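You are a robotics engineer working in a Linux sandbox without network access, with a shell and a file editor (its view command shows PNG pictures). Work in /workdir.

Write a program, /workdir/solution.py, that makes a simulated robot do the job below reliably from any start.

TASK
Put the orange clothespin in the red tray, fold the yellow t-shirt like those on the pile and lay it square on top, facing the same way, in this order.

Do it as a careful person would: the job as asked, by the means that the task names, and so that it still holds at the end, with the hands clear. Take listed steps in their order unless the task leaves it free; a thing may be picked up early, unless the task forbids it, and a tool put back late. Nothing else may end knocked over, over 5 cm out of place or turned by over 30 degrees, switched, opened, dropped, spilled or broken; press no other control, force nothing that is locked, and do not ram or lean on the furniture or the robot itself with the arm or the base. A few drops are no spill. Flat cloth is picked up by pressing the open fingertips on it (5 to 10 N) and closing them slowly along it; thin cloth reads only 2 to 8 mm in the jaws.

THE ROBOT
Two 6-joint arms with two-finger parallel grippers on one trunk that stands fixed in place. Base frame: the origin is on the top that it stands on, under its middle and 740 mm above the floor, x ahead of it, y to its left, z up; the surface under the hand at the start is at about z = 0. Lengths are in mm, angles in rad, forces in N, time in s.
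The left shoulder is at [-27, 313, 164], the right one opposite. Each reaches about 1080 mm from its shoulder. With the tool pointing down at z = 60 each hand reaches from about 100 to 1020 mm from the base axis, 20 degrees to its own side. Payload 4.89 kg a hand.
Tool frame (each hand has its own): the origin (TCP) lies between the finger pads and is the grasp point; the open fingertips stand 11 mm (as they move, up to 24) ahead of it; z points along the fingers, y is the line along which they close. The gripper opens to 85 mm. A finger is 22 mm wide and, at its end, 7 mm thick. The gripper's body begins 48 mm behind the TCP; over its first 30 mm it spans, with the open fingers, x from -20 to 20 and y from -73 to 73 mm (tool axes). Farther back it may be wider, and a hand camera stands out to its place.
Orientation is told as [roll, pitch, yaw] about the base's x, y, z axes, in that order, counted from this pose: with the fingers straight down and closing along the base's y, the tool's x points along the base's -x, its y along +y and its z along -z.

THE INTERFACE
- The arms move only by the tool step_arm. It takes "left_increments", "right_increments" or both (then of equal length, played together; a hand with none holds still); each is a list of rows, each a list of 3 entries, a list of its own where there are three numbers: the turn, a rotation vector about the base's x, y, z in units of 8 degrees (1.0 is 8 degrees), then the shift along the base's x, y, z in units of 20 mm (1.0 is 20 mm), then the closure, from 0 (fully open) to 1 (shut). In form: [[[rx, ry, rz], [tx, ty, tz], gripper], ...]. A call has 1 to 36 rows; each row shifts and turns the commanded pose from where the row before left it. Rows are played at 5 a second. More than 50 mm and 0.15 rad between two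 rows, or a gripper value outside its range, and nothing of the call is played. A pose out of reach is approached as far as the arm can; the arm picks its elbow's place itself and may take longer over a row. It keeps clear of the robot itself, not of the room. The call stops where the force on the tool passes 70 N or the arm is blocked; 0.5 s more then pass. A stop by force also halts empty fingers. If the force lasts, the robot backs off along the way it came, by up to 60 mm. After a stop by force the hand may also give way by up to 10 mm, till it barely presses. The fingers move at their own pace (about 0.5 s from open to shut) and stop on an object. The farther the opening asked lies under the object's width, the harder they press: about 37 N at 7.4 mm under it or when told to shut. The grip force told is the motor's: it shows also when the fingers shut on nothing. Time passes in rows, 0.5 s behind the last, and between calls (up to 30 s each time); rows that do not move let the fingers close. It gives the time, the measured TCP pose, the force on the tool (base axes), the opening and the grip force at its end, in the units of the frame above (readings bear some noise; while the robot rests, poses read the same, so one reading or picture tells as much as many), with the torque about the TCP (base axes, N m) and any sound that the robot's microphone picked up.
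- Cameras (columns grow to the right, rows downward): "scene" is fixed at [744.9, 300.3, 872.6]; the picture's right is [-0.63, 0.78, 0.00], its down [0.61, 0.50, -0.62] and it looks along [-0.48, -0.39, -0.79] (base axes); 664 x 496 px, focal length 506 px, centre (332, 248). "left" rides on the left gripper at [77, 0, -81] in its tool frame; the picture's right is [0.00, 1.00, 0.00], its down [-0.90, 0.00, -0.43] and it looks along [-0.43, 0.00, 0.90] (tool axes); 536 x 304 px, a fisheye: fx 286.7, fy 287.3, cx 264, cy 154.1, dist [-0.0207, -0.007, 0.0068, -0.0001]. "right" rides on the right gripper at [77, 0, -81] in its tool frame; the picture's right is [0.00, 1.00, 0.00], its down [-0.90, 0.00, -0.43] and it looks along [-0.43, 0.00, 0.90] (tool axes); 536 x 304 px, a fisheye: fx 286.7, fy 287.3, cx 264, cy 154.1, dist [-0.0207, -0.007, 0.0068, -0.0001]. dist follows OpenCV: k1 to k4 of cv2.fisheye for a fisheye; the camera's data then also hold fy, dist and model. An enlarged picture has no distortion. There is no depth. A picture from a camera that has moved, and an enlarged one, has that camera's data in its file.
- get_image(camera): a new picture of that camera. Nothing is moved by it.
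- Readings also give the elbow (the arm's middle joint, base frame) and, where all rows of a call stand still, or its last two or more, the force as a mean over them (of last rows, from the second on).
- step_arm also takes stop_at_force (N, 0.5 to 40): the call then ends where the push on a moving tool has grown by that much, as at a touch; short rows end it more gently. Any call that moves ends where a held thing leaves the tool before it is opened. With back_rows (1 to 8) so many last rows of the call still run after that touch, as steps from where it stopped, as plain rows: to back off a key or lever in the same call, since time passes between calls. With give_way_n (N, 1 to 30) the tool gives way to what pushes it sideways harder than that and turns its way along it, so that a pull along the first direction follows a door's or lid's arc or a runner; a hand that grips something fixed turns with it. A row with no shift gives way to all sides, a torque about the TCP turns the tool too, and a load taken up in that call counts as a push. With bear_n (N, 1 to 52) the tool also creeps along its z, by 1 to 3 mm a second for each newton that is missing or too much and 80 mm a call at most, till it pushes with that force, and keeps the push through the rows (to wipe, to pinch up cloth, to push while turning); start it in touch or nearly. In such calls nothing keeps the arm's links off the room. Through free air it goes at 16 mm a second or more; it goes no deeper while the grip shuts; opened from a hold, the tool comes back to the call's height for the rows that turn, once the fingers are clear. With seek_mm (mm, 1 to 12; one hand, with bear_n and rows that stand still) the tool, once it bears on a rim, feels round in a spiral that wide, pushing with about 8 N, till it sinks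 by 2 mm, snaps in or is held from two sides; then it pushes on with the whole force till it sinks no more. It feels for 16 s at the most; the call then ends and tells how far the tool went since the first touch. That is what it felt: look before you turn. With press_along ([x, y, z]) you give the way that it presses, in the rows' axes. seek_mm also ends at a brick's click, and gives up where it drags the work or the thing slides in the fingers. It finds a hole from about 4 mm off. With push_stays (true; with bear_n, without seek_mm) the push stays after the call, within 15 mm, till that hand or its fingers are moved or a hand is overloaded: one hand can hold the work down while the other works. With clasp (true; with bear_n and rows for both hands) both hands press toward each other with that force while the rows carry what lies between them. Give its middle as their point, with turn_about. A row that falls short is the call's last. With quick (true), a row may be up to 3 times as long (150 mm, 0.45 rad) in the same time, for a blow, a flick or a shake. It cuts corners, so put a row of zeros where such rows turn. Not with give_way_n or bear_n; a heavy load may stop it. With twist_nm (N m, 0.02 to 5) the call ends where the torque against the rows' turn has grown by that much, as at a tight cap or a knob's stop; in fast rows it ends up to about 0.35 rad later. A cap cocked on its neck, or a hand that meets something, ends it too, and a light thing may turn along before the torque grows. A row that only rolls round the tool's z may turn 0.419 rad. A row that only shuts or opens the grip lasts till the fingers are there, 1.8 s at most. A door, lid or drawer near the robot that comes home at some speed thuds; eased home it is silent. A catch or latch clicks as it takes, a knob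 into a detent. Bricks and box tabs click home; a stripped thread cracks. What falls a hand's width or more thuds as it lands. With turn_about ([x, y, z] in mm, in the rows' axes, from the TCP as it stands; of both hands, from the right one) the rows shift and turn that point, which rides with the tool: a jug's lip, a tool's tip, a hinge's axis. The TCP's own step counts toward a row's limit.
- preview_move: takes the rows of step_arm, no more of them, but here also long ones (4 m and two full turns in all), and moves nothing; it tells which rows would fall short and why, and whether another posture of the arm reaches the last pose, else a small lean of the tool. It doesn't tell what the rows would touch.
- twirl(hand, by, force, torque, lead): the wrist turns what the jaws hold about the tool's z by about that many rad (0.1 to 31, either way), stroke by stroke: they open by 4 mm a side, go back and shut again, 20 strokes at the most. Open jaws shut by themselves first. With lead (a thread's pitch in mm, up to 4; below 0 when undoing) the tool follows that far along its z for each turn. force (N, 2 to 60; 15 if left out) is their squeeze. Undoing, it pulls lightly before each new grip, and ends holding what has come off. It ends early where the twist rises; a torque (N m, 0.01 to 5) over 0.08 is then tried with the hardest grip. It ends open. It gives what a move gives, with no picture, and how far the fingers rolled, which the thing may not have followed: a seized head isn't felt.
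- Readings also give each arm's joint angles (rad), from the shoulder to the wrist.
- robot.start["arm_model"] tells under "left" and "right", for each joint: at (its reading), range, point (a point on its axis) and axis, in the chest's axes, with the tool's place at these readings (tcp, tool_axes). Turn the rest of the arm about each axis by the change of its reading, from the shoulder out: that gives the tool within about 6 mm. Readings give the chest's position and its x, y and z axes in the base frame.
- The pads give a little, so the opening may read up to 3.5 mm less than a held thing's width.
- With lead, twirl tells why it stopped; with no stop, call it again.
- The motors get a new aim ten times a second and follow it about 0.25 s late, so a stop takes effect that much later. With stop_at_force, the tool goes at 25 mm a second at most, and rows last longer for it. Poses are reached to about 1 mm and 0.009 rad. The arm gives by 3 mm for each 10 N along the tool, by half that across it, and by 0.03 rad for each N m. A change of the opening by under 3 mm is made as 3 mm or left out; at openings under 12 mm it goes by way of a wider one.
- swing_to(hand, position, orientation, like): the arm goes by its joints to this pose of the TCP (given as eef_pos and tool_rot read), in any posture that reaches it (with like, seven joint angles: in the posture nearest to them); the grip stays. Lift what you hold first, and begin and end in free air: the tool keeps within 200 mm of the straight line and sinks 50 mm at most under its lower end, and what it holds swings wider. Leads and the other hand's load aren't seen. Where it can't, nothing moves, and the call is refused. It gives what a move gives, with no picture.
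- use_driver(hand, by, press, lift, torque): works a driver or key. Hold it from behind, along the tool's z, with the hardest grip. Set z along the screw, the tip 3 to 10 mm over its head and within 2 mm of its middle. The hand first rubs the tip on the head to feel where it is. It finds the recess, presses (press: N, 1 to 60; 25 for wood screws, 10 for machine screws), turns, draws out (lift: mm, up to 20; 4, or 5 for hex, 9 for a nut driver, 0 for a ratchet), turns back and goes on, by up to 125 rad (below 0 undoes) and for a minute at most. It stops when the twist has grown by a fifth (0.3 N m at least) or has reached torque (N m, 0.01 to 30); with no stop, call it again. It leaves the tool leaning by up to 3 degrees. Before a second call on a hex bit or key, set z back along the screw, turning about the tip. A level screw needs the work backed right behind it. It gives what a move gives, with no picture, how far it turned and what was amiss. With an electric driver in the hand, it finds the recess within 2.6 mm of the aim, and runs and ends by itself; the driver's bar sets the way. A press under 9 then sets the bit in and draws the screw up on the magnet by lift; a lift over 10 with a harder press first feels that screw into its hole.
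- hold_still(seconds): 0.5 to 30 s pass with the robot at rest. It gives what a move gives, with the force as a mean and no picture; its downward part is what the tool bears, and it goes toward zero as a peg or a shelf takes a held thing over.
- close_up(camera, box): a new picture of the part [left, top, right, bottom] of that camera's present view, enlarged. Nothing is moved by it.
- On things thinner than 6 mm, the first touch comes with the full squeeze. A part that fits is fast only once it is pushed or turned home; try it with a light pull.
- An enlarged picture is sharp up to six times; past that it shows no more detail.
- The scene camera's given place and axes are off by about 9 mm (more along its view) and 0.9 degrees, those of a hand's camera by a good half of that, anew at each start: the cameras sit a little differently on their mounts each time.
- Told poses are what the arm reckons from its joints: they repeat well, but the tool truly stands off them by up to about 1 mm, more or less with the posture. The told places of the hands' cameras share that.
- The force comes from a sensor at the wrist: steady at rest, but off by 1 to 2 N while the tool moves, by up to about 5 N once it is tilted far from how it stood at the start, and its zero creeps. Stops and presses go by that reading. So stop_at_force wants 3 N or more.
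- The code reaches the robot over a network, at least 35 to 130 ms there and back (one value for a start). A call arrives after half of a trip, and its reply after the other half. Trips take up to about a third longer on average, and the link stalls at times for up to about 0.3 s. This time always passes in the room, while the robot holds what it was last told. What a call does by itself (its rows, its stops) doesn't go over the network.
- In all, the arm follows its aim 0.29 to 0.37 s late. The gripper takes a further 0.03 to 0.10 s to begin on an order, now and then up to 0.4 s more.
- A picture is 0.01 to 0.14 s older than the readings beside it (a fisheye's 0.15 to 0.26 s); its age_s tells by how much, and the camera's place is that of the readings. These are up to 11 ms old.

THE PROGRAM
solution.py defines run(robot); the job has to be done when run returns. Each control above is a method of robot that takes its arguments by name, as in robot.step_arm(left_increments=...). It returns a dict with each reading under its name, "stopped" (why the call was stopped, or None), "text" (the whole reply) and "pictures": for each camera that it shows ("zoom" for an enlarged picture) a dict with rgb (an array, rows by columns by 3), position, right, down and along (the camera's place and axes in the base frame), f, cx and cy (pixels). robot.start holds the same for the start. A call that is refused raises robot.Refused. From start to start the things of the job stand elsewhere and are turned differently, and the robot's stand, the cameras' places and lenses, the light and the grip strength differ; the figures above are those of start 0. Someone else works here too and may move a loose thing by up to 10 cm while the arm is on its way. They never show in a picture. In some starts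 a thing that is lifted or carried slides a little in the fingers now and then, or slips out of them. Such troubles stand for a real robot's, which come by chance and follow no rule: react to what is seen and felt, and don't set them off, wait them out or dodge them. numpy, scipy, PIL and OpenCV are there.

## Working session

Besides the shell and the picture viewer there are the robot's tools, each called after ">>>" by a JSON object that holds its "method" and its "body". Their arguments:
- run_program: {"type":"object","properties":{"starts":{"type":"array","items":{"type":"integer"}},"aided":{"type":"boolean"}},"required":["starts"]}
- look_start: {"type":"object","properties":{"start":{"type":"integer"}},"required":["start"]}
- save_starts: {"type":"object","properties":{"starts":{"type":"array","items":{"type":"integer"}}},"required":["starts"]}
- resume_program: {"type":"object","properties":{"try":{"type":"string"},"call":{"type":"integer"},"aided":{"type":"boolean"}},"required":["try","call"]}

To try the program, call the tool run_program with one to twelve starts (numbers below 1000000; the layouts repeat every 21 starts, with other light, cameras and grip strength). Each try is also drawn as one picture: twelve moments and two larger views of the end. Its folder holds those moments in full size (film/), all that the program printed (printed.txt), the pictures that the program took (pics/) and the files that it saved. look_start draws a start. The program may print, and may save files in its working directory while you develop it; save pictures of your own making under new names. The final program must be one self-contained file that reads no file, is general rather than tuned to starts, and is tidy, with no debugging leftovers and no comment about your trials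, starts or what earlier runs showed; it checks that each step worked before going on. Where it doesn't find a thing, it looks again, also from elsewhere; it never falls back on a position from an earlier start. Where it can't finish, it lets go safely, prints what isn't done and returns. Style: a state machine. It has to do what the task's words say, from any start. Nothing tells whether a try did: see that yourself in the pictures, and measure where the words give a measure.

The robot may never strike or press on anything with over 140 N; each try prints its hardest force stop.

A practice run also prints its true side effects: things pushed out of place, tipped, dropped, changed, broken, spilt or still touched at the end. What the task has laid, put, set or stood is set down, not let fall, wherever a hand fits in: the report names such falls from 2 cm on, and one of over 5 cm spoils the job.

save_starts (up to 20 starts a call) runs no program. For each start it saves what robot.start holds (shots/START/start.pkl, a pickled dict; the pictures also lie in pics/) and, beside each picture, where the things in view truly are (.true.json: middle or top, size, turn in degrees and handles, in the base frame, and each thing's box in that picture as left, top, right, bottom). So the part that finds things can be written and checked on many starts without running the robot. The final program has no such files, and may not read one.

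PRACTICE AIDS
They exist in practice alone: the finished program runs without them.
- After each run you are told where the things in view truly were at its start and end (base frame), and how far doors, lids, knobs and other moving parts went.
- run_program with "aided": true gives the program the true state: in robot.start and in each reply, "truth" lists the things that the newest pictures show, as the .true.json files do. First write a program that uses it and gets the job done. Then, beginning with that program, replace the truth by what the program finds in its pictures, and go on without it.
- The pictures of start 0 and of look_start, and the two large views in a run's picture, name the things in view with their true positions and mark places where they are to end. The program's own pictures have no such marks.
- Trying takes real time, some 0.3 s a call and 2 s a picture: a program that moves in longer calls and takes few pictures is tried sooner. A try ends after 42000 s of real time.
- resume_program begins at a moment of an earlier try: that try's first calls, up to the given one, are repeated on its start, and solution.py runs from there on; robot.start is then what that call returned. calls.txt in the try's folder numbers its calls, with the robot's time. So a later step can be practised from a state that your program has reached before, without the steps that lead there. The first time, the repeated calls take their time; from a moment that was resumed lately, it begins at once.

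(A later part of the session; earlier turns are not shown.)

```bash
cd /workdir && cat src/p4_job.py | head -520
```

```text
# ---------------------------------------------------------------- the job

OUTLOOKS = {
    "left": [view_pose(spot, 520) for spot in ((280, 220), (450, 150), (450, 380), (330, 20))],
    "right": [view_pose(spot, 560) for spot in ((520, -420), (500, -150), (330, -450), (450, 0))],
}
CALIBRATION_VIEWS = ((450, 0.0, 0.0), (340, 1.45, 0.44), (320, -0.25, 0.1), (340, -1.6, 0.44))
PILE_APPROACH = view_pose((230, 200), 470, -2.3)
PILE_VIEWS = [view_pose(spot, 470, -math.pi) for spot in ((60, 200), (0, 170), (150, 170))]
REST = {"left": pose((480, 380), 300, 0, width=85), "right": pose((500, -430), 330, 0, width=85)}
PARKED = (pose((540, -220), 400, 0, width=62), pose((500, -100), 470, 0, (-0.5, 0), 62))
LANDING = ((280, -10, 238), (224, -10, 223), (209, -10, 203), (29, -2, 53), (0, -1, 34))  # u, v, z from the set-down
PAT = ((-20, -1, 60), (-20, -1, 24))
BASE_CLEARANCE = 108.0  # from an arm's first axis to the edge of the laid shirt
TOLERANCE = 25.0
STEPS = ("put the clothespin in the tray", "fold the t-shirt", "lay it square on the pile")
AFTER_SETBACK = {"place_pin": "check_pin", "carry": "pick_up", "lay_on_pile": "check_pile"}


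class Job:
    """The state machine. Each state looks, checks what the last one left, acts and names the next."""

    def __init__(self, robot):
        self.arms = Arms(robot)
        self.mount = both(lambda *_: np.zeros(6))
        self.grey = both(lambda *_: np.zeros(2))
        self.done = [False] * len(STEPS)
        self.table_edge = self.board = self.tray = self.pile = self.pile_level = None
        self.pin = self.pin_hang = None
        self.shirt_at = self.hem_way = self.body = self.length = None
        self.folded = self.spacing = self.landing = None
        self.looked_twice = False

    def run(self):
        state, visits = "look_around", Counter()
        while state != "end" and visits[state] < 12 and sum(visits.values()) < 55:
            visits[state] += 1
            try:
                state = getattr(self, state)()
            except (Setback, self.arms.robot.Refused) as trouble:
                print(f"{state}: {trouble}")
                log("SETBACK", state, trouble)
                self.let_go()
                state = AFTER_SETBACK.get(state, state)
        self.let_go()
        undone = [step for step, done in zip(STEPS, self.done) if not done]
        print("Not done: " + ", ".join(undone) if undone else "Done.")

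    # ------------------------------------------------------------ shared moves

    def view(self, hand):
        return View(self.arms.picture(hand), self.mount[hand], self.grey[hand])

    def view_from(self, hand, p):
        """The view from this pose, or from as near to it as the hand gets."""
        with suppress(Setback):
            self.arms.travel({hand: [p]})
        return self.view(hand)

    def raised(self, height):
        """Both hands where they are, but no lower than this."""
        return both(lambda hand, _: moved(self.arms.at[hand], z=max(0.0, height - self.arms.at[hand][2])))

    def search(self, hand, name, find, poses):
        """Looks from one pose after another till `find` finds the thing; gives it and the view."""
        for p in poses:
            view = self.view_from(hand, p)
            thing = find(view)
            if thing is not None:
                return thing, view
        raise Setback(f"the {name} is not in sight")

    def search_shirt(self, hand, poses, level=4.0):
        return self.search(hand, "t-shirt", lambda view: find_shirt(view, self.table_edge, level), poses)

    def survey(self, height, yaw, level=4.0, tilt=0.12):
        """The shirt's outline from above, with the left hand out of the way."""
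        overhead = view_pose(self.shirt_at, height, yaw, tilt)
        with suppress(Setback):
            self.arms.travel(in_turn(self.raised(140), {"left": REST["left"], "right": overhead}))
        outline, view = self.search_shirt("right", [overhead] + OUTLOOKS["right"], level)
        self.shirt_at = box_around(outline).origin
        return outline, view

    def pinch(self, grips, outline, level=4.0, follow=True):
        """Pinches the cloth along these paths, after a close look at each spot."""
        arms = self.arms
        arms.travel({hand: [backed(path[0], 110)] for hand, path in grips.items()})
        drifts = {hand: drift(self.view(hand), outline, path[0][:2], level) for hand, path in grips.items()}
        log("drift", [(hand, I(grips[hand][0][:2]), shift, round(fit, 2)) for hand, (shift, fit) in drifts.items()])
        in_place = all(fit > 0.6 and np.abs(shift).max() < 19 for shift, fit in drifts.values())
        self.looked_twice = not in_place and not self.looked_twice
        if self.looked_twice:
            raise Setback("the t-shirt is not where it was")
        aimed = {hand: [moved(p, drifts[hand][0] * (follow and in_place)) for p in grips[hand]] for hand in grips}
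        count = max(map(len, aimed.values())) + 1
        arms.move({hand: [backed(path[0], way) for way in (42, 14, 5, 0)] + (path + [path[-1]] * count)[:count]
                   for hand, path in aimed.items()}, 42)
        self.check_hold(grips)
        self.firm_up(grips)

    def firm_up(self, hands):
        """Jaws that first met the cloth wide open hold it weakly; closed anew from close by, they hold it hard."""
        arms = self.arms
        for _ in range(2):
            slack = [hand for hand in hands if arms.squeeze(hand) < 15]
            if slack:
                arms.move({hand: [moved(arms.at[hand], width=w) for w in (max(6.5, arms.opening(hand) + 1), 0, 0)]
                           for hand in slack})
                log("firmed", slack)
                self.check_hold(slack)

    def check_hold(self, hands):
        log("hold", [(h, self.arms.opening(h), self.arms.squeeze(h), I(self.arms.readings[h + "_wrist_force"])) for h in hands])
        for hand in hands:
            if not self.arms.holds(hand):
                raise Setback(f"the {hand} hand holds no cloth")

    def release(self, hands, away, width=28):
        """Opens the jaws and draws them off the cloth's edge along `away`."""
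        steps = ((0.25, 2, width - 2), (0.28, 3, width), (0.8, 18, width), (1.1, 50, width))
        self.arms.move({hand: [moved(self.arms.at[hand], share * away, z, opening) for share, z, opening in steps]
                        for hand in hands}, 40)

    def let_go(self):
        """Sets down whatever the hands hold, opens them and lifts them clear."""
        arms = self.arms
        shut = [hand for hand in HANDS if arms.at[hand][6] < 5]
        loaded = [hand for hand in shut if arms.holds(hand)]
        with suppress(Setback, arms.robot.Refused):
            if loaded:
                arms.play({hand: [moved(arms.at[hand], z=min(0.0, 90 - arms.at[hand][2]))] for hand in shut}, 40)
            for hand in loaded:
                if arms.at[hand][2] > 12:
                    arms.touch(hand, arms.at[hand][2] - 10)
            if shut:
                arms.play({hand: [moved(arms.at[hand], z=z, width=32) for z in (2, 4)] for hand in shut}, 40)
            arms.play(in_turn(self.raised(150)), 20, stop_at_force=15)

    # ------------------------------------------------------------ getting to know the table

    def look_around(self):
        arms = self.arms
        arms.travel(both(lambda hand, _: [moved(arms.at[hand], z=60), OUTLOOKS[hand][0]]))
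        first = both(lambda hand, _: arms.picture(hand))
        self.grey = both(lambda hand, _: table_tint([first[hand]]))
        self.table_edge = find_table_edge(View(first["right"]))
        self.tray, _ = self.search("left", "tray", find_tray, OUTLOOKS["left"])
        heap, _ = self.search_shirt("right", OUTLOOKS["right"])
        self.shirt_at = box_around(heap).origin
        self.calibrate_cameras({"left": self.tray.origin, "right": self.shirt_at})
        self.table_edge = find_table_edge(View(first["right"], self.mount["right"]))
        self.look_at_pile()
        return "pick_pin"

    def calibrate_cameras(self, spots):
        """Each hand's camera looks at one spot from several sides."""
        spots = {hand: np.maximum(spot, (290, -600)) for hand, spot in spots.items()}
        pictures = both(lambda *_: [])
        for station in CALIBRATION_VIEWS:
            with suppress(Setback):
                self.arms.travel(both(lambda hand, _: [view_pose(spots[hand], *station)]))
            for hand in HANDS:
                pictures[hand].append(self.arms.picture(hand))
        for hand in HANDS:
            self.grey[hand] = table_tint(pictures[hand])
            self.mount[hand], support = calibrate(pictures[hand], spots[hand])
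            log("mount", hand, self.mount[hand].round(4).tolist(), support, self.grey[hand].round(2))
            if support < 40:
                raise Setback(f"the {hand} camera's views do not agree")

    def look_at_pile(self):
        """Finds the pile, and from a second view its height."""
        arms = self.arms
        arms.travel(in_turn(self.raised(260), {"left": PILE_APPROACH, "right": REST["right"]}))
        rough, view = self.search("left", "pile", lambda view: find_pile(view, 50), PILE_VIEWS)
        self.pile_level = level_of(view, self.view_from("left", moved(arms.at["left"], (110, 0))), "blue", rough.origin)
        self.pile = find_pile(view, self.pile_level) or rough
        log("edge", self.table_edge, "pile", self.pile_level, I(self.pile.origin), round(math.degrees(angle(self.pile.u)), 1), I([self.pile.length, self.pile.width]))
        arms.travel({"left": [PILE_APPROACH]})

    # ------------------------------------------------------------ the clothespin

    def look_at_tray(self):
        overhead = view_pose(np.maximum(self.tray.origin, (280, -100)), 420)
        self.tray, view = self.search("left", "tray", find_tray, [overhead] + OUTLOOKS["left"])
        board = find_board(view)
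        self.board = self.pile.corners() if board is None else board
        return view

    def over_board(self, points):
        return any(depth_in(self.board, point) > -2 for point in points)

    def pin_grip(self, pin):
        """Poses that come down astride the pin, leaning off the arm's base so that reach is to spare."""
        outward = unit(pin.origin - SHOULDER["left"])
        along, across = (way * np.sign(outward @ way) for way in (pin.u, pin.v))
        yaw = yaw_closing("left", pin.origin, pin.v)
        other = yaw - math.copysign(math.pi, yaw - heading("left", pin.origin))
        leans = sorted(itertools.product((0, 0.25, 0.42, 0.58), (0, 0.14, 0.28)), key=lambda ab: ab[0] + 2 * ab[1])
        grips = [resting(pose(pin.origin, 0, y, a * along + b * across, 30), 2) for a, b in leans for y in (yaw, other)]
        choices = ({"left": [backed(p, 170), backed(p, 85), p, moved(p, -9 * outward, -5)]} for p in grips)
        return self.arms.first_in_reach(choices)["left"][:3]

    def hover_over_pin(self):
        """Follows the pin till a close look finds it under the hand; gives it, the grip and the ground's height."""
        pin = find_pin(self.look_at_tray()) or self.search("left", "clothespin", find_pin, OUTLOOKS["left"])[0]
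        for attempt in range(4):
            high, hover, grip = self.pin_grip(pin)
            self.arms.travel({"left": [hover] if attempt else [high, hover]})
            ground = [BOARD_TOP * self.over_board([pin.at(u)]) for u in (-30, 0, 30)]
            aim, pin = pin, find_pin(self.view("left"), np.mean(ground) + PIN_HEIGHT - 3)
            if pin is None:
                raise Setback("the clothespin is not where it was")
            log("pin", I(pin.origin), round(math.degrees(angle(pin.u))), I([pin.length, pin.width]), "lean", grip[3:6].round(2), ground)
            if distance(pin.origin, aim.origin) < 7 and abs(pin.u @ aim.v) < 0.1:
                break
        return pin, moved(grip, pin.origin - grip[:2]), ground[1]

    def pick_pin(self):
        """Takes the pin across its middle. One that lies along the board's edge is first drawn clear of it."""
        arms = self.arms
        pin, grip, ground = self.hover_over_pin()
        fingers = {side: [pin.at(u, side * v) for u in (-11, 11) for v in (7, 22)] for side in (1, -1)}
        on_board = [side for side in (1, -1) if self.over_board(fingers[side])]
        grip = resting(grip, BOARD_TOP + 1.5 if on_board else 2.0)
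        arms.move({"left": [moved(grip, z=55), moved(grip, z=30)]}, 30)
        if arms.touch("left", 30):
            arms.move({"left": [moved(arms.at["left"], z=2)]})
            if arms.at["left"][2] > grip[2] + 12:
                raise Setback("the fingers met something above the clothespin")
        down = arms.at["left"]
        arms.move({"left": [moved(down, width=w) for w in (20, 10, 0, 0)]})
        log("gripped", arms.opening("left"), I(arms.at["left"][:3]), on_board, I(arms.readings["left_wrist_force"]))
        if len(on_board) == 1 and all(depth_in(self.board, pin.at(u)) < 2 for u in (-33, 0, 33)):
            arms.move({"left": [moved(down, -25 * on_board[0] * pin.v, 1, 0)]}, 20)
            self.open_and_rise()
            return "pick_pin"
        self.pin, self.pin_hang = pin, down[2] - ground
        arms.move({"left": [moved(down, z=TRAY_RIM + 18 - ground, width=0)]}, 20)
        if arms.opening("left") < 5:
            raise Setback("the clothespin is not in the hand")
        return "place_pin"

    def open_and_rise(self):
        down = self.arms.at["left"]
        self.arms.move({"left": [moved(down, width=w) for w in (20, 26, 26)] + [moved(down, z=70, width=26)]}, 25)

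    def bring_over_tray(self):
        """Brings the held pin over the middle of the tray, along one of its diagonals."""
        held, pin, tray = self.arms.at["left"], self.pin, self.tray

        def spun(turn):
            spot = tray.origin - turned(pin.origin - held[:2], turn)
            return pose(spot, held[2], held[3] + turn, turned(held[4:6], turn))

        turns = [wrap(angle(a * tray.u + b * tray.v) - angle(pin.u)) for a in (1, -1) for b in (0.85, -0.85)]
        choices = ({"left": [p, moved(p, z=-45)]} for p in map(spun, sorted(turns, key=abs)))
        goal = self.arms.first_in_reach(choices)["left"][0]
        self.arms.move({"left": [goal] * 3}, 30)
        self.pin = Frame(tray.origin, turned(pin.u, goal[3] - held[3]))
        return goal

    def place_pin(self):
        """Sets the pin down once a look shows that it still hangs over the middle of the tray."""
        arms = self.arms
        above = self.bring_over_tray()
        view = self.view("left")
        if arms.opening("left") < 5:
            raise Setback("the clothespin slipped out")
        pin, tray = find_pin(view, above[2] - self.pin_hang + PIN_HEIGHT - 3), find_tray(view)
        log("over tray", I(above[:3]), pin and (I(pin.origin), I([pin.length, pin.width])), tray and (I(tray.origin), I([tray.length, tray.width])), I(self.tray.origin), arms.opening("left"))
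        if pin is not None:
            self.pin.origin = pin.origin
        if tray is None:
            ahead = direction(above[3])
            higher = [pose(above[:2] + 40 * ahead, 200, above[3], 0.3 * ahead)]
            tray, _ = self.search("left", "tray", find_tray, higher + [moved(p, width=0) for p in OUTLOOKS["left"]])
            arms.move({"left": [moved(above, z=60), above]})
        self.tray = tray
        if distance(self.pin.origin, tray.origin) > 7:
            return "place_pin"
        seat = TRAY_FLOOR + BOARD_TOP * self.over_board(tray.corners()) + self.pin_hang + 2
        if arms.touch("left", above[2] - seat) and arms.at["left"][2] > seat + 15:
            print("place_pin: the clothespin met the rim")
            arms.move({"left": [above]}, 20)
            return "place_pin"
        log("set down", I(arms.at["left"][:3]), round(seat), I(arms.readings["left_wrist_force"]), arms.opening("left"))
        self.open_and_rise()
        return "check_pin"

    def check_pin(self):
        view = self.look_at_tray()
        self.done[0] = pin_lies_in(view, self.tray)
        return "spread" if self.done[0] else "pick_pin"

    # ------------------------------------------------------------ laying the shirt out

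    def clutter(self):
        return hull(np.vstack([self.board, self.tray.corners(), self.pile.corners()]))

    def take_ends(self, outline, ends):
        """Takes two ends of the shirt, the left hand first. Close to the right arm's base, that arm
        makes room meanwhile, and the left hand draws its end out of the way."""
        arms = self.arms
        ends = sorted(ends, key=lambda end: -end[0] @ (0.3, 1))
        spots, widths = (dict(zip(HANDS, part)) for part in zip(*ends))
        crowded = np.clip((440 - distance(*spots.values())) / 200, 0, 1)

        def grip(hand, lean, twist):
            across = turned(unit(spots["left"] - spots["right"]), twist)
            yaw = yaw_closing(hand, spots[hand], across)
            return [resting(pose(spots[hand], 0, yaw, crowded * lean * across, width), -1.5)
                    for width in np.linspace(widths[hand], 0, 5)]

        right = grip("right", -0.2, 0)
        hover = backed(right[0], 110)
        lift = (0.35 * (480 - spots["left"][0]), 0)

        def plan(waiting, tilt, pull, twist):
            left = grip("left", 0.35, twist)
            holding = moved(left[-1], pull * direction(0.4), 12)
            holding[4] += tilt
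            approach = [pose((420, 100), 300, -1.2, width=62), moved(backed(left[0], 110), (60, 120), 80)]
            overhead = moved(hover, z=waiting[2] - hover[2])
            return {"left": approach + [backed(left[0], 110), left[0]] + [holding] * 3 + [moved(holding, lift, 48)],
                    "right": [waiting] * 5 + [overhead, right[0], moved(right[-1], lift, 60)]}

        ways = [(hover, 0, 0, 0)] + [(parked, 0.45, pull, twist) for twist in (0, -0.45)
                                     for parked in PARKED for pull in (0, 35, 70, 105)]
        plans = [plan(*way) for way in ways]
        paths = arms.first_in_reach(plans)
        twist = next(way[-1] for way, candidate in zip(ways, plans) if candidate is paths)
        log("cuffs", I(list(spots.values())), "choice", [p is paths for p in plans].index(True))
        arms.travel({hand: path[:3] for hand, path in paths.items()})
        self.pinch({"left": grip("left", 0.35, twist)}, outline, 12, follow=False)
        arms.move({hand: path[4:6] for hand, path in paths.items()})
        self.pinch({"right": right}, outline, 12, follow=False)
        arms.move({hand: path[-1:] for hand, path in paths.items()})

    def spread(self):
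        """Hangs the shirt up by its cuffs and draws it over the table, so that the hem lies open."""
        arms = self.arms
        if self.hem_way is None:
            outline, _ = self.survey(450, 0, 8, 0)
            self.take_ends(outline, find_cuffs(outline) or find_ends(outline, -AHEAD))
        else:
            self.shirt_at = self.shirt_at + 60 * AHEAD  # or the fingers hide its far corners
            outline, _ = self.survey(560, 0)
            self.take_ends(outline, find_ends(outline, self.hem_way))
        far = min(670, self.table_edge - 38)
        near = max(290, far - 345)
        middle = min(-170, self.clutter()[:, 1].min() - 240)
        self.shirt_at, self.hem_way = np.array([far - 140, middle]), -AHEAD

        def stretched(x, z, half, lean=(0.0, 0.45)):
            return both(lambda _, side: pose((x, middle + side * half), z, -math.pi / 2, (lean[0], side * lean[1])))

        arms.move(in_turn(stretched(460, 400, min(200, distance(*arms.at.values()) / 2))))
        self.check_hold(HANDS)
        arms.play(in_turn(stretched(460, 400, 300)), 5, stop_at_force=4)
        self.check_hold(HANDS)
        half = distance(*arms.at.values()) / 2 - 20
        log("half", half)
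        arms.move(in_turn(stretched(near + 55, 390, half), stretched(near, 310, half),
                          stretched(far, 15, half, (-0.3, 0.35))))
        self.check_hold(HANDS)
        steps = ((0, 0, 0), (0, 0, 1), (0, 18, 25), (-40, 35, 70))
        arms.move(both(lambda hand, side: [moved(arms.at[hand], (x, side * y), z, 38) for x, y, z in steps]))
        return "lay_flat"

    def lay_flat(self):
        """Hangs the shirt up by its hem and draws it out flat, its front to the table."""
        arms = self.arms
        outline, _ = self.survey(560, max(0.0, angle(self.hem_way * np.sign(self.hem_way[0]))))
        hem = find_hem(outline, self.hem_way)
        if hem is None:
            print("lay_flat: the hem does not lie open")
            return "spread"
        across = unit(hem["left"] - hem["right"])
        forward = -perp(across)
        outward = forward * np.sign(forward @ self.hem_way)
        inner = both(lambda hand, side: hem[hand] - 23 * outward - side * 12 * across)
        self.pinch(both(lambda hand, _: pinch_path(inner[hand], outward, 38, angle(across) - math.pi, 1.0)), outline)
        held = Frame((arms.at["left"][:2] + arms.at["right"][:2]) / 2, forward)
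        half = distance(*arms.at.values()) / 2 + 2
        place = place_to_fold(self.table_edge, self.clutter())
        log("place", I(place.origin), round(math.degrees(angle(place.u))), "hem", I(list(hem.values())))

        def stretched(frame, u, z, lean):
            yaw = angle(frame.u) - math.pi / 2
            return both(lambda _, side: pose(frame.at(u, side * half), z, yaw, lean * frame.u))

        hanging = Frame(np.array([330.0, min(-165.0, held.origin[1])]), forward)
        arms.move(in_turn(stretched(held, 0, 80, 0), stretched(hanging, 0, 465, 0.2)), 40)
        self.check_hold(HANDS)
        arms.move(in_turn(stretched(place, -105, 465, 0.5)), 25)
        way = ((-70, 415, 0.5), (383, 35, 0.2), (408, 13, 0.1))
        arms.move(in_turn(*[stretched(place, *station) for station in way]), 40)
        self.release(HANDS, 20 * place.u, 30)
        self.shirt_at, self.hem_way = place.at(215), place.u
        return "check_flat"

    def check_flat(self):
        outline, view = self.survey(580, angle(self.hem_way))
        found = flat_axes(outline, self.hem_way)
        if found is None:
            print("check_flat: the t-shirt does not lie flat")
            return "lay_flat"
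        if lies_face_up(view, found[0]):
            print("check_flat: the t-shirt lies face up")
            self.hem_way = turned(self.hem_way, -0.35)  # starting from this hem corner, the cuffs change hands
            return "spread"
        self.body, self.length = found
        log("flat", I(self.body.origin), round(math.degrees(angle(self.body.u))), round(self.length))
        return "fold_side"

    # ------------------------------------------------------------ folding

    def crease(self, side):
        """The line on which a side is folded in. The two close in towards the hem, because narrow flaps
        spring open when the shirt hangs; both start a little to the left, as the first fold pulls to the right."""
        shoulder = self.body.at(0, 4 + side * (self.pile.width / 2 - 5))
        hem = self.body.at(self.length, side * (self.pile.width / 2 - 13))
        return Frame(shoulder, unit(hem - shoulder))

    def flap_grips(self, outline, side):
        """Pinches for what lies beyond this side's crease: the hem's corner and the sleeve."""
        crease = self.crease(side)
        out, local = side * crease.v, crease.local(outline) * (1, side)
        corner = farthest(local, np.array([0.6, 1]))
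        flaps = {"left": (corner[0] - 20, corner[1], 30, 1.0), "right": (100, edges_at(local, 100)[1], 38, 2.0)}
        log("side", side, I(corner), I(flaps["right"][1]))
        grips = {}
        for hand, (u, reach, depth, thickness) in flaps.items():
            if reach > 28:
                depth = min(depth, reach - 10)
                inner = crease.at(u, side * (reach - depth))
                grips[hand] = pinch_path(inner, out, depth + 13, yaw_closing(hand, inner, out), thickness)
        return grips

    def fold_side(self):
        """Folds in whatever lies beyond the creases, one side at a time."""
        arms, body = self.arms, self.body
        outline, _ = self.survey(560, angle(body.u))
        if min(depth_in(outline, body.at(u, v)) for u in (45, self.length - 35) for v in (-40, 40)) < 0:
            print("fold_side: the t-shirt no longer lies as it was laid")
            return "check_flat"
        for side in (1, -1):
            grips = self.flap_grips(outline, side)
            if grips:
                break
        else:
            return "fold_in_half"
        self.pinch(grips, outline)
        crease = self.crease(side)
        out = side * crease.v

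        def arc(start):
            radius = (start[:2] - crease.origin) @ out - 3
            return [pose(start[:2] - radius * (1 - math.cos(math.pi * t)) * out,
                         3 + 0.88 * radius * math.sin(math.pi * t) + 9 * t, start[3],
                         (1 - t) * start[4:6] - 0.3 * t * out)
                    for t in np.linspace(0, 1, 11)[1:]]

        arms.move({hand: arc(arms.at[hand]) for hand in grips})
        log("folded", [arms.opening(h) for h in grips])
        self.release(grips, -35 * out)
        return "fold_side"

    def pinch_end(self, shirt, outline, depth, thickness, roll, abreast=False):
        """Pinches both corners of the folded shirt's far end; `abreast`, on one line square to its sides."""
        local = shirt.local(outline)
        sides = edges_at(local, shirt.length / 2 - 35)
        v = both(lambda _, side: np.mean(sides) + side * max(52, np.ptp(sides) / 2 - 22))
        u = both(lambda hand, _: local[np.abs(local[:, 1] - v[hand]) < 11, 0].max(initial=0) - depth)
        if abreast:
            u = dict.fromkeys(HANDS, (u["left"] + u["right"]) / 2)

        def grip(hand, side):
            yaw = angle(shirt.u) - side * math.pi / 2
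            return pinch_path(shirt.at(u[hand], v[hand]), shirt.u, depth + 15, yaw, thickness, side * roll * shirt.v)

        self.pinch(both(grip), outline, 2 * thickness)

    def fold_in_half(self):
        """Folds the hem up to the shoulders."""
        arms = self.arms
        outline, _ = self.survey(520, angle(self.body.u), 6)
        strip = folded_box(outline, self.body.u)
        log("strip", I(self.body.local(strip.origin)), I([strip.length, strip.width]), round(area(outline) / strip.length / strip.width, 2))
        if is_folded(outline, strip, self.pile):
            return "pick_up"
        if strip.length < self.pile.length + 60 or strip.width > self.pile.width + TOLERANCE:
            print("fold_in_half: the sides are not folded in")
            return "fold_side"
        self.pinch_end(strip, outline, 24, 2.0, 0.18)
        hem_at = np.clip(2 * self.pile.length + 12 - strip.length, 6, 35)

        def arc(hand, side):
            start = arms.at[hand]
            radius = (strip.local(start[:2])[0] + strip.length / 2 - hem_at - 33) / 2
            return [pose(start[:2] - radius * (1 - math.cos(math.pi * t)) * strip.u,
                         5 + 0.85 * radius * math.sin(math.pi * t) + 18 * t, start[3],
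                         (0.1 - 0.35 * t) * strip.u + (0.18 + 0.12 * t) * side * strip.v)
                    for t in np.linspace(0, 1, 14)[1:]]

        arms.move(both(arc))
        log("halved", [arms.opening(h) for h in HANDS])
        self.release(HANDS, -24 * strip.u)
        self.shirt_at = strip.at(115 - strip.length / 2)
        return "pick_up"

    # ------------------------------------------------------------ onto the pile

    def holding(self, frame, station, leans=((0, 0.11), (0, -0.11))):
        """Both hands at the shirt's fold, about this u, v and z; each leans along u and v."""
        u, v, z = station
        return both(lambda hand, side: pose(frame.at(u, v + self.spacing[hand]), z, angle(frame.u) - side * math.pi / 2,
                                            np.array(leans[side < 0]) @ [frame.u, frame.v]))
```

```bash
cd /workdir && sed -n 520,600p src/p4_job.py && cat src/p0_head.py src/p1_arms.py
```

```text
                                            np.array(leans[side < 0]) @ [frame.u, frame.v]))

    def pick_up(self):
        """Lifts the folded shirt by its fold, so that it hangs collar down."""
        self.look_at_pile()
        arms = self.arms
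        outline, _ = self.survey(420, angle(self.body.u), 14)
        shirt = folded_box(outline, self.body.u)
        log("package", I([shirt.length, shirt.width]), round(area(outline) / shirt.length / shirt.width, 2))
        self.done[1] = is_folded(outline, shirt, self.pile)
        if not self.done[1]:
            print("pick_up: the t-shirt is not folded in half")
            return "fold_in_half"
        self.pinch_end(shirt, outline, 40, 6.0, 0.09, abreast=True)
        grips = both(lambda hand, _: shirt.local(arms.at[hand][:2]))
        self.folded, self.spacing = shirt, both(lambda hand, side: grips[hand][1] + side)
        fold = (grips["left"][0] + grips["right"][0]) / 2
        way = ((fold - 30, 0, 90), (fold - 110, 0, 200), (fold - 120, 0, 280))
        arms.move(in_turn(*[self.holding(shirt, station) for station in way]), 45)
        self.check_hold(HANDS)
        return "carry"

    def carry(self):
        """Brings the shirt to the pile's front. The wrists lean apart: the left keeps off its own shoulder,
        and the right leans the more, the farther back it has to reach past the mast."""
        arms, pile = self.arms, self.pile
        off_base = min(0.0, pile.local(SHOULDER["left"])[1] - pile.width / 2 - BASE_CLEARANCE)
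        rear = Frame(pile.at(38 - self.folded.length / 2, off_base), pile.u)
        least = np.clip(0.36 - 0.0038 * rear.origin[0], 0.25, 0.62)
        leans = itertools.product(((least, 0), (least + 0.15, 0), (least, 0.15), (least + 0.1, 0.28)),
                                  ((-0.45, -0.3), (-0.55, -0.3), (-0.5, -0.4)))
        way = np.array(LANDING + PAT) + (0, 0, self.pile_level)
        self.landing = arms.first_in_reach(in_turn(*[self.holding(rear, station, (left, right)) for station in way])
                                           for right, left in leans)
        log("leans", [pile.local(pile.origin + self.landing[h][0][4:6]).round(2) for h in HANDS])
        over_table = self.raised(380)
        arms.move({hand: path[:2] for hand, path in self.landing.items()}, 40)
        if not all(map(arms.holds, HANDS)):
            arms.move(in_turn(self.raised(380), over_table))
            raise Setback("the t-shirt slipped out of a hand")
        return "lay_on_pile"

    def lay_on_pile(self):
        """Lays the shirt down collar first, which turns it face up, and pats the pinched fold flat."""
        arms = self.arms
        arms.move({hand: path[2:len(LANDING)] for hand, path in self.landing.items()}, 25)
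        log("placed", [arms.opening(h) for h in HANDS])
        self.release(HANDS, -24 * self.pile.u, 32)
        above, pressed = (both(lambda hand, _: self.landing[hand][k]) for k in (-2, -1))
        arms.move(in_turn(above, above, above))
        arms.play(in_turn(pressed), 4, stop_at_force=5)
        log("patted", [I(arms.at[h][:3]) for h in HANDS], [I(arms.readings[h + "_wrist_force"]) for h in HANDS])
        arms.move(in_turn(above))
        return "check_pile"

    def check_pile(self):
        """The left arm stays turned away from here on: facing ahead, its shoulder overhangs the pile."""
        arms, pile = self.arms, self.pile
        risen = self.raised(220)
        with suppress(Setback):
            arms.travel(in_turn(risen, {"left": risen["left"], "right": moved(risen["right"], (200, -120), 40)}))
        tray_views = [view_pose(self.tray.origin, 450, math.pi / 2, tilt) for tilt in (0.3, 0.1)]
        self.tray, view = self.search("right", "tray", find_tray, tray_views)
        self.done[0] = pin_lies_in(view, self.tray)
        arms.travel({"right": [REST["right"]]})
        outline, _ = self.search_shirt("left", PILE_VIEWS, self.pile_level + 32)
        shirt = folded_box(outline, pile.u)
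        shirt.length = area(outline) / shirt.width  # without the collar's points
        log("on pile", I(pile.local(shirt.origin)), round(math.degrees(angle(shirt.u) - angle(pile.u)), 1), I([shirt.length, shirt.width]), I(pile.local(outline).min(0)), I(pile.local(outline).max(0)))
        self.done[1] = max(abs(shirt.length - pile.length), abs(shirt.width - pile.width)) < TOLERANCE
        self.done[2] = np.abs(pile.local(shirt.corners()) - pile.local(pile.corners())).max() < TOLERANCE
        return "end"


def run(robot):
    Job(robot).run()
"""Clothespin into the tray, then the t-shirt folded and laid on the pile.

Lengths are in mm and angles in rad, in the robot's base frame. On the shirt, u runs from the
neck to the hem and v across it. The left hand's camera watches the tray, the clothespin and
the pile; the right hand's camera watches the shirt.
"""
import itertools
import math
from collections import Counter
from contextlib import suppress
from dataclasses import dataclass

import cv2
import numpy as np
from scipy.optimize import least_squares
from scipy.spatial.transform import Rotation

HANDS = ("left", "right")
SIDE = {"left": 1, "right": -1}
SHOULDER = {"left": np.array([60.0, 420.0]), "right": np.array([60.0, -420.0])}
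TOOL_DOWN = np.diag([-1.0, 1.0, -1.0])
CAMERA_ON_TOOL = np.array([77.0, 0.0, -81.0])
CAMERA_PITCH = 0.4445
AHEAD, LEFTWARD = np.array([1.0, 0.0]), np.array([0.0, 1.0])
BOARD_TOP, TRAY_FLOOR, TRAY_RIM, PIN_HEIGHT = 11.0, 4.0, 41.0, 16.0


class Setback(Exception):
    """A step did not work; the job looks again and goes on from what it sees."""


# ---------------------------------------------------------------- plane geometry

def unit(v):
    return np.asarray(v, float) / np.linalg.norm(v)


def perp(v):
    return np.array([-v[1], v[0]])


def direction(a):
    return np.array([math.cos(a), math.sin(a)])


def turned(v, a):
    return v[0] * direction(a) + v[1] * perp(direction(a))


def angle(v):
    return math.atan2(v[1], v[0])


def wrap(a):
    return (a + math.pi) % (2 * math.pi) - math.pi


def distance(a, b):
    return float(np.linalg.norm(np.asarray(a)[:2] - np.asarray(b)[:2]))


@dataclass
class Frame:
    """Axes on the table: u from the origin along `u`, v to the left of that."""
    origin: np.ndarray
    u: np.ndarray

    @property
    def v(self):
        return perp(self.u)

    def at(self, u, v=0.0):
        return self.origin + u * self.u + v * self.v

    def local(self, points):
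        return (np.asarray(points) - self.origin) @ np.array([self.u, self.v]).T


@dataclass
class Box(Frame):
    """A rectangle about the origin, with its length along u."""
    length: float
    width: float

    def corners(self):
        return np.array([self.at(a * self.length / 2, b * self.width / 2)
                         for a, b in ((1, 1), (1, -1), (-1, -1), (-1, 1))])


def box_around(points, along=None):
    """The least rectangle round the points; u runs along its longer side, or nearest to `along`."""
    centre, _, degrees = cv2.minAreaRect(np.float32(points))
    ways = [direction(math.radians(degrees + 90 * k)) for k in range(4)]
    u = max(ways, key=lambda way: np.ptp(points @ way) if along is None else way @ along)
    return Box(np.array(centre), u, np.ptp(points @ u), np.ptp(points @ perp(u)))


def area(outline):
    return cv2.contourArea(np.float32(outline))


def hull(points):
    return cv2.convexHull(np.float32(points))[:, 0]


def depth_in(outline, point):
    """How far the point lies inside the outline; negative outside."""
    return cv2.pointPolygonTest(np.float32(outline), (float(point[0]), float(point[1])), True)


def farthest(points, way):
    return points[np.argmax(points @ way)]


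# ---------------------------------------------------------------- poses of a hand

def pose(xy, z, yaw, lean=(0.0, 0.0), width=0.0):
    """The point between the fingertips, the yaw, the lean (towards where the wrist is shifted)
    and the opening. Poses are interpolated as plain vectors."""
    return np.array([xy[0], xy[1], z, yaw, lean[0], lean[1], width], float)


def moved(p, xy=(0.0, 0.0), z=0.0, width=None):
    return pose(p[:2] + xy, p[2] + z, p[3], p[4:6], p[6] if width is None else width)


def turn_of(p):
    return Rotation.from_rotvec([-p[5], p[4], 0]) * Rotation.from_rotvec([0, 0, p[3]])


def axes_of(p):
    return turn_of(p).as_matrix() @ TOOL_DOWN


def tips_ahead(width):
    """How far the fingertips stand ahead of the TCP: they swing on links as they close."""
    return 24 - 57.15 * (0.9947 - math.sqrt(1 - (width / 114.3 - 0.103) ** 2))


def tcp_of(p):
    return p[:3] - tips_ahead(p[6]) * axes_of(p)[:, 2]


def resting(p, z):
    """The pose, at the height where the lowest corner of a fingertip is at z."""
    slope = np.abs(axes_of(p)[2])
    return moved(p, z=z - p[2] + 11 * slope[0] + (p[6] / 2 + 7) * slope[1])


def backed(p, way):
    """The pose drawn back along the fingers."""
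    back = -way * axes_of(p)[:, 2]
    return moved(p, back[:2], back[2])


def heading(hand, xy):
    """The way the arm points with its wrist over xy; the wrist turns half a turn either way of it."""
    way = np.asarray(xy)[:2] - SHOULDER[hand]
    return angle(way) + SIDE[hand] * math.asin(min(1.0, 133 / np.linalg.norm(way)))


def yaw_closing(hand, xy, closing):
    """Of the two yaws that close the fingers along this line, the one nearer the arm's heading."""
    middle = heading(hand, xy)
    return middle + wrap(2 * (angle(closing) - math.pi / 2 - middle)) / 2


def view_pose(target, height, yaw=0.0, tilt=0.0):
    """The open hand with its camera aimed at the target, `tilt` off the vertical."""
    p = pose((0, 0), 0, yaw, (CAMERA_PITCH - tilt) * direction(yaw), 85)
    eye = np.asarray(target)[:2] - height * math.tan(tilt) * direction(yaw)
    p[:3] = [*eye, height] - axes_of(p) @ (CAMERA_ON_TOOL - [0, 0, tips_ahead(85)])
    return p


def pinch_path(inner, outward, width, yaw, thickness, roll=(0.0, 0.0)):
    """Poses that close the jaws over an edge: one finger stays on the cloth at `inner`, the other
    slides in along the table from `width` farther out."""
    path = []
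    for opening in np.linspace(width, 0, math.ceil(width / 9.5) + 1):
        pitch = min(0.4, math.asin(thickness / max(opening, 12)))
        middle = inner + outward * (0.12 * (width - opening) + opening / 2 * math.cos(pitch))
        path.append(resting(pose(middle, 0, yaw, pitch * outward + roll, opening), -2.0))
    return path


def both(make):
    """{hand: make(hand, side)}, where side is 1 for the left hand and -1 for the right."""
    return {hand: make(hand, SIDE[hand]) for hand in HANDS}


def in_turn(*stations):
    """Paths of both hands through these pairs of poses."""
    return both(lambda hand, _: [station[hand] for station in stations])


# ---------------------------------------------------------------- the arms

class Arms:
    """Moves the hands along paths ({hand: [poses]}) and keeps track of where they were sent."""

    def __init__(self, robot):
        self.robot, self.readings = robot, dict(robot.start)
        self.at = both(lambda hand, _: self.measured(hand, min(85.0, self.opening(hand))))

    def opening(self, hand):
        return self.readings[hand + "_grip_width"]

    def squeeze(self, hand):
        return self.readings[hand + "_finger_force"]

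    def holds(self, hand):
        """Whether the shut jaws have anything between them."""
        return self.opening(hand) >= 0.8

    def measured(self, hand, width):
        turn = Rotation.from_euler("xyz", self.readings[hand + "_tool_rot"])
        up = turn.apply([0, 0, 1])
        lean = up[:2] / np.sinc(math.acos(min(1.0, up[2])) / math.pi)
        yaw = (Rotation.from_rotvec([lean[1], -lean[0], 0]) * turn).as_rotvec()[2]
        joints = self.readings[hand + "_joint angles"]
        unwound = SIDE[hand] * (joints[6] - joints[0])
        p = pose((0, 0), 0, unwound + wrap(yaw - unwound), lean, width)
        p[:3] = self.readings[hand + "_eef_pos"] + tips_ahead(width) * axes_of(p)[:, 2]
        return p

    def rows(self, paths, step, turn):
        """Rows of at most `step` mm and `turn` rad, equally many for each hand."""
        def row(a, b):
            return [((turn_of(b) * turn_of(a).inv()).as_rotvec() / math.radians(8)).tolist(),
                    ((tcp_of(b) - tcp_of(a)) / 20).tolist(), float(np.clip(1 - b[6] / 85, 0, 1))]

        def size(r):
            return max(np.linalg.norm(r[0]) * math.radians(8) / turn, np.linalg.norm(r[1]) * 20 / step)

        rows = {hand: [] for hand in paths}
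        for leg in zip(*[zip([self.at[hand]] + path, path) for hand, path in paths.items()]):
            count, excess = 0, 1.1
            while excess > 1:
                count = max(count + 1, math.ceil(count * excess))
                stations = [np.linspace(a, b, count + 1) for a, b in leg]
                parts = [[row(a, b) for a, b in zip(s, s[1:])] for s in stations]
                excess = max(size(r) for part in parts for r in part)
            for hand, part in zip(paths, parts):
                rows[hand] += part
        return rows

    def play(self, paths, step, turn=0.145, **options):
        """Plays the paths; returns why they were cut short, or None."""
        rows, trouble = self.rows(paths, step, turn), None
        for first in range(0, len(next(iter(rows.values()))), 36):
            part = {hand + "_increments": rows[hand][first:first + 36] for hand in paths}
            reply = self.robot.step_arm(**part, **options)
            self.readings.update(reply)
            trouble = reply["stopped"] or ("out of reach" if "out of reach" in reply["text"] else None)
            if trouble:
                break
        reached = {hand: self.measured(hand, path[-1][6]) for hand, path in paths.items()}
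        lag = max(np.linalg.norm(reached[hand][:3] - path[-1][:3]) for hand, path in paths.items())
        log("LAG", round(lag, 1), trouble, {h: ((reached[h] - p[-1])[:3].round().tolist(), I(p[-1][:3])) for h, p in paths.items()}, [l[:300] for l in reply["text"].split("\n") if "reach" in l]) if lag > 5 or trouble else None
        trouble = trouble or ("out of reach" if lag > 15 else None)
        self.at.update(reached if trouble else {hand: path[-1] for hand, path in paths.items()})
        return trouble

    def move(self, paths, step=48.0):
        trouble = self.play(paths, step)
        if trouble:
            raise Setback(f"a move was cut short ({trouble})")

    def travel(self, paths):
        """A fast move through free air that ends at rest."""
        trouble = self.play({hand: path + [path[-1]] * 3 for hand, path in paths.items()}, 95, 0.3, quick=True)
        for hand in paths:
            self.at[hand] = self.measured(hand, self.at[hand][6])
        if trouble:
            raise Setback(f"a move was cut short ({trouble})")

    def touch(self, hand, depth):
        """Lowers the hand gently till it meets something; tells whether it did."""
        return self.play({hand: [moved(self.at[hand], z=-depth)]}, 2.0, stop_at_force=4) is not None

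    def first_in_reach(self, choices):
        """The first of these paths that the arms can follow."""
        for paths in choices:
            ever_longer = (self.rows(paths, 40 * k, 0.15 * k) for k in range(1, 20))
            rows = next(rows for rows in ever_longer if all(len(part) <= 36 for part in rows.values()))
            reply = self.robot.preview_move(**{hand + "_increments": rows[hand] for hand in paths})
            if "fall short" not in reply["text"]:
                return paths
        raise Setback("no posture reaches there")

    def picture(self, hand, half=150):
        reply = self.robot.close_up(camera=hand, box=[264 - half, 154 - half, 264 + half, 154 + half])
        self.readings.update(reply)
        return reply["pictures"]["zoom"]
```

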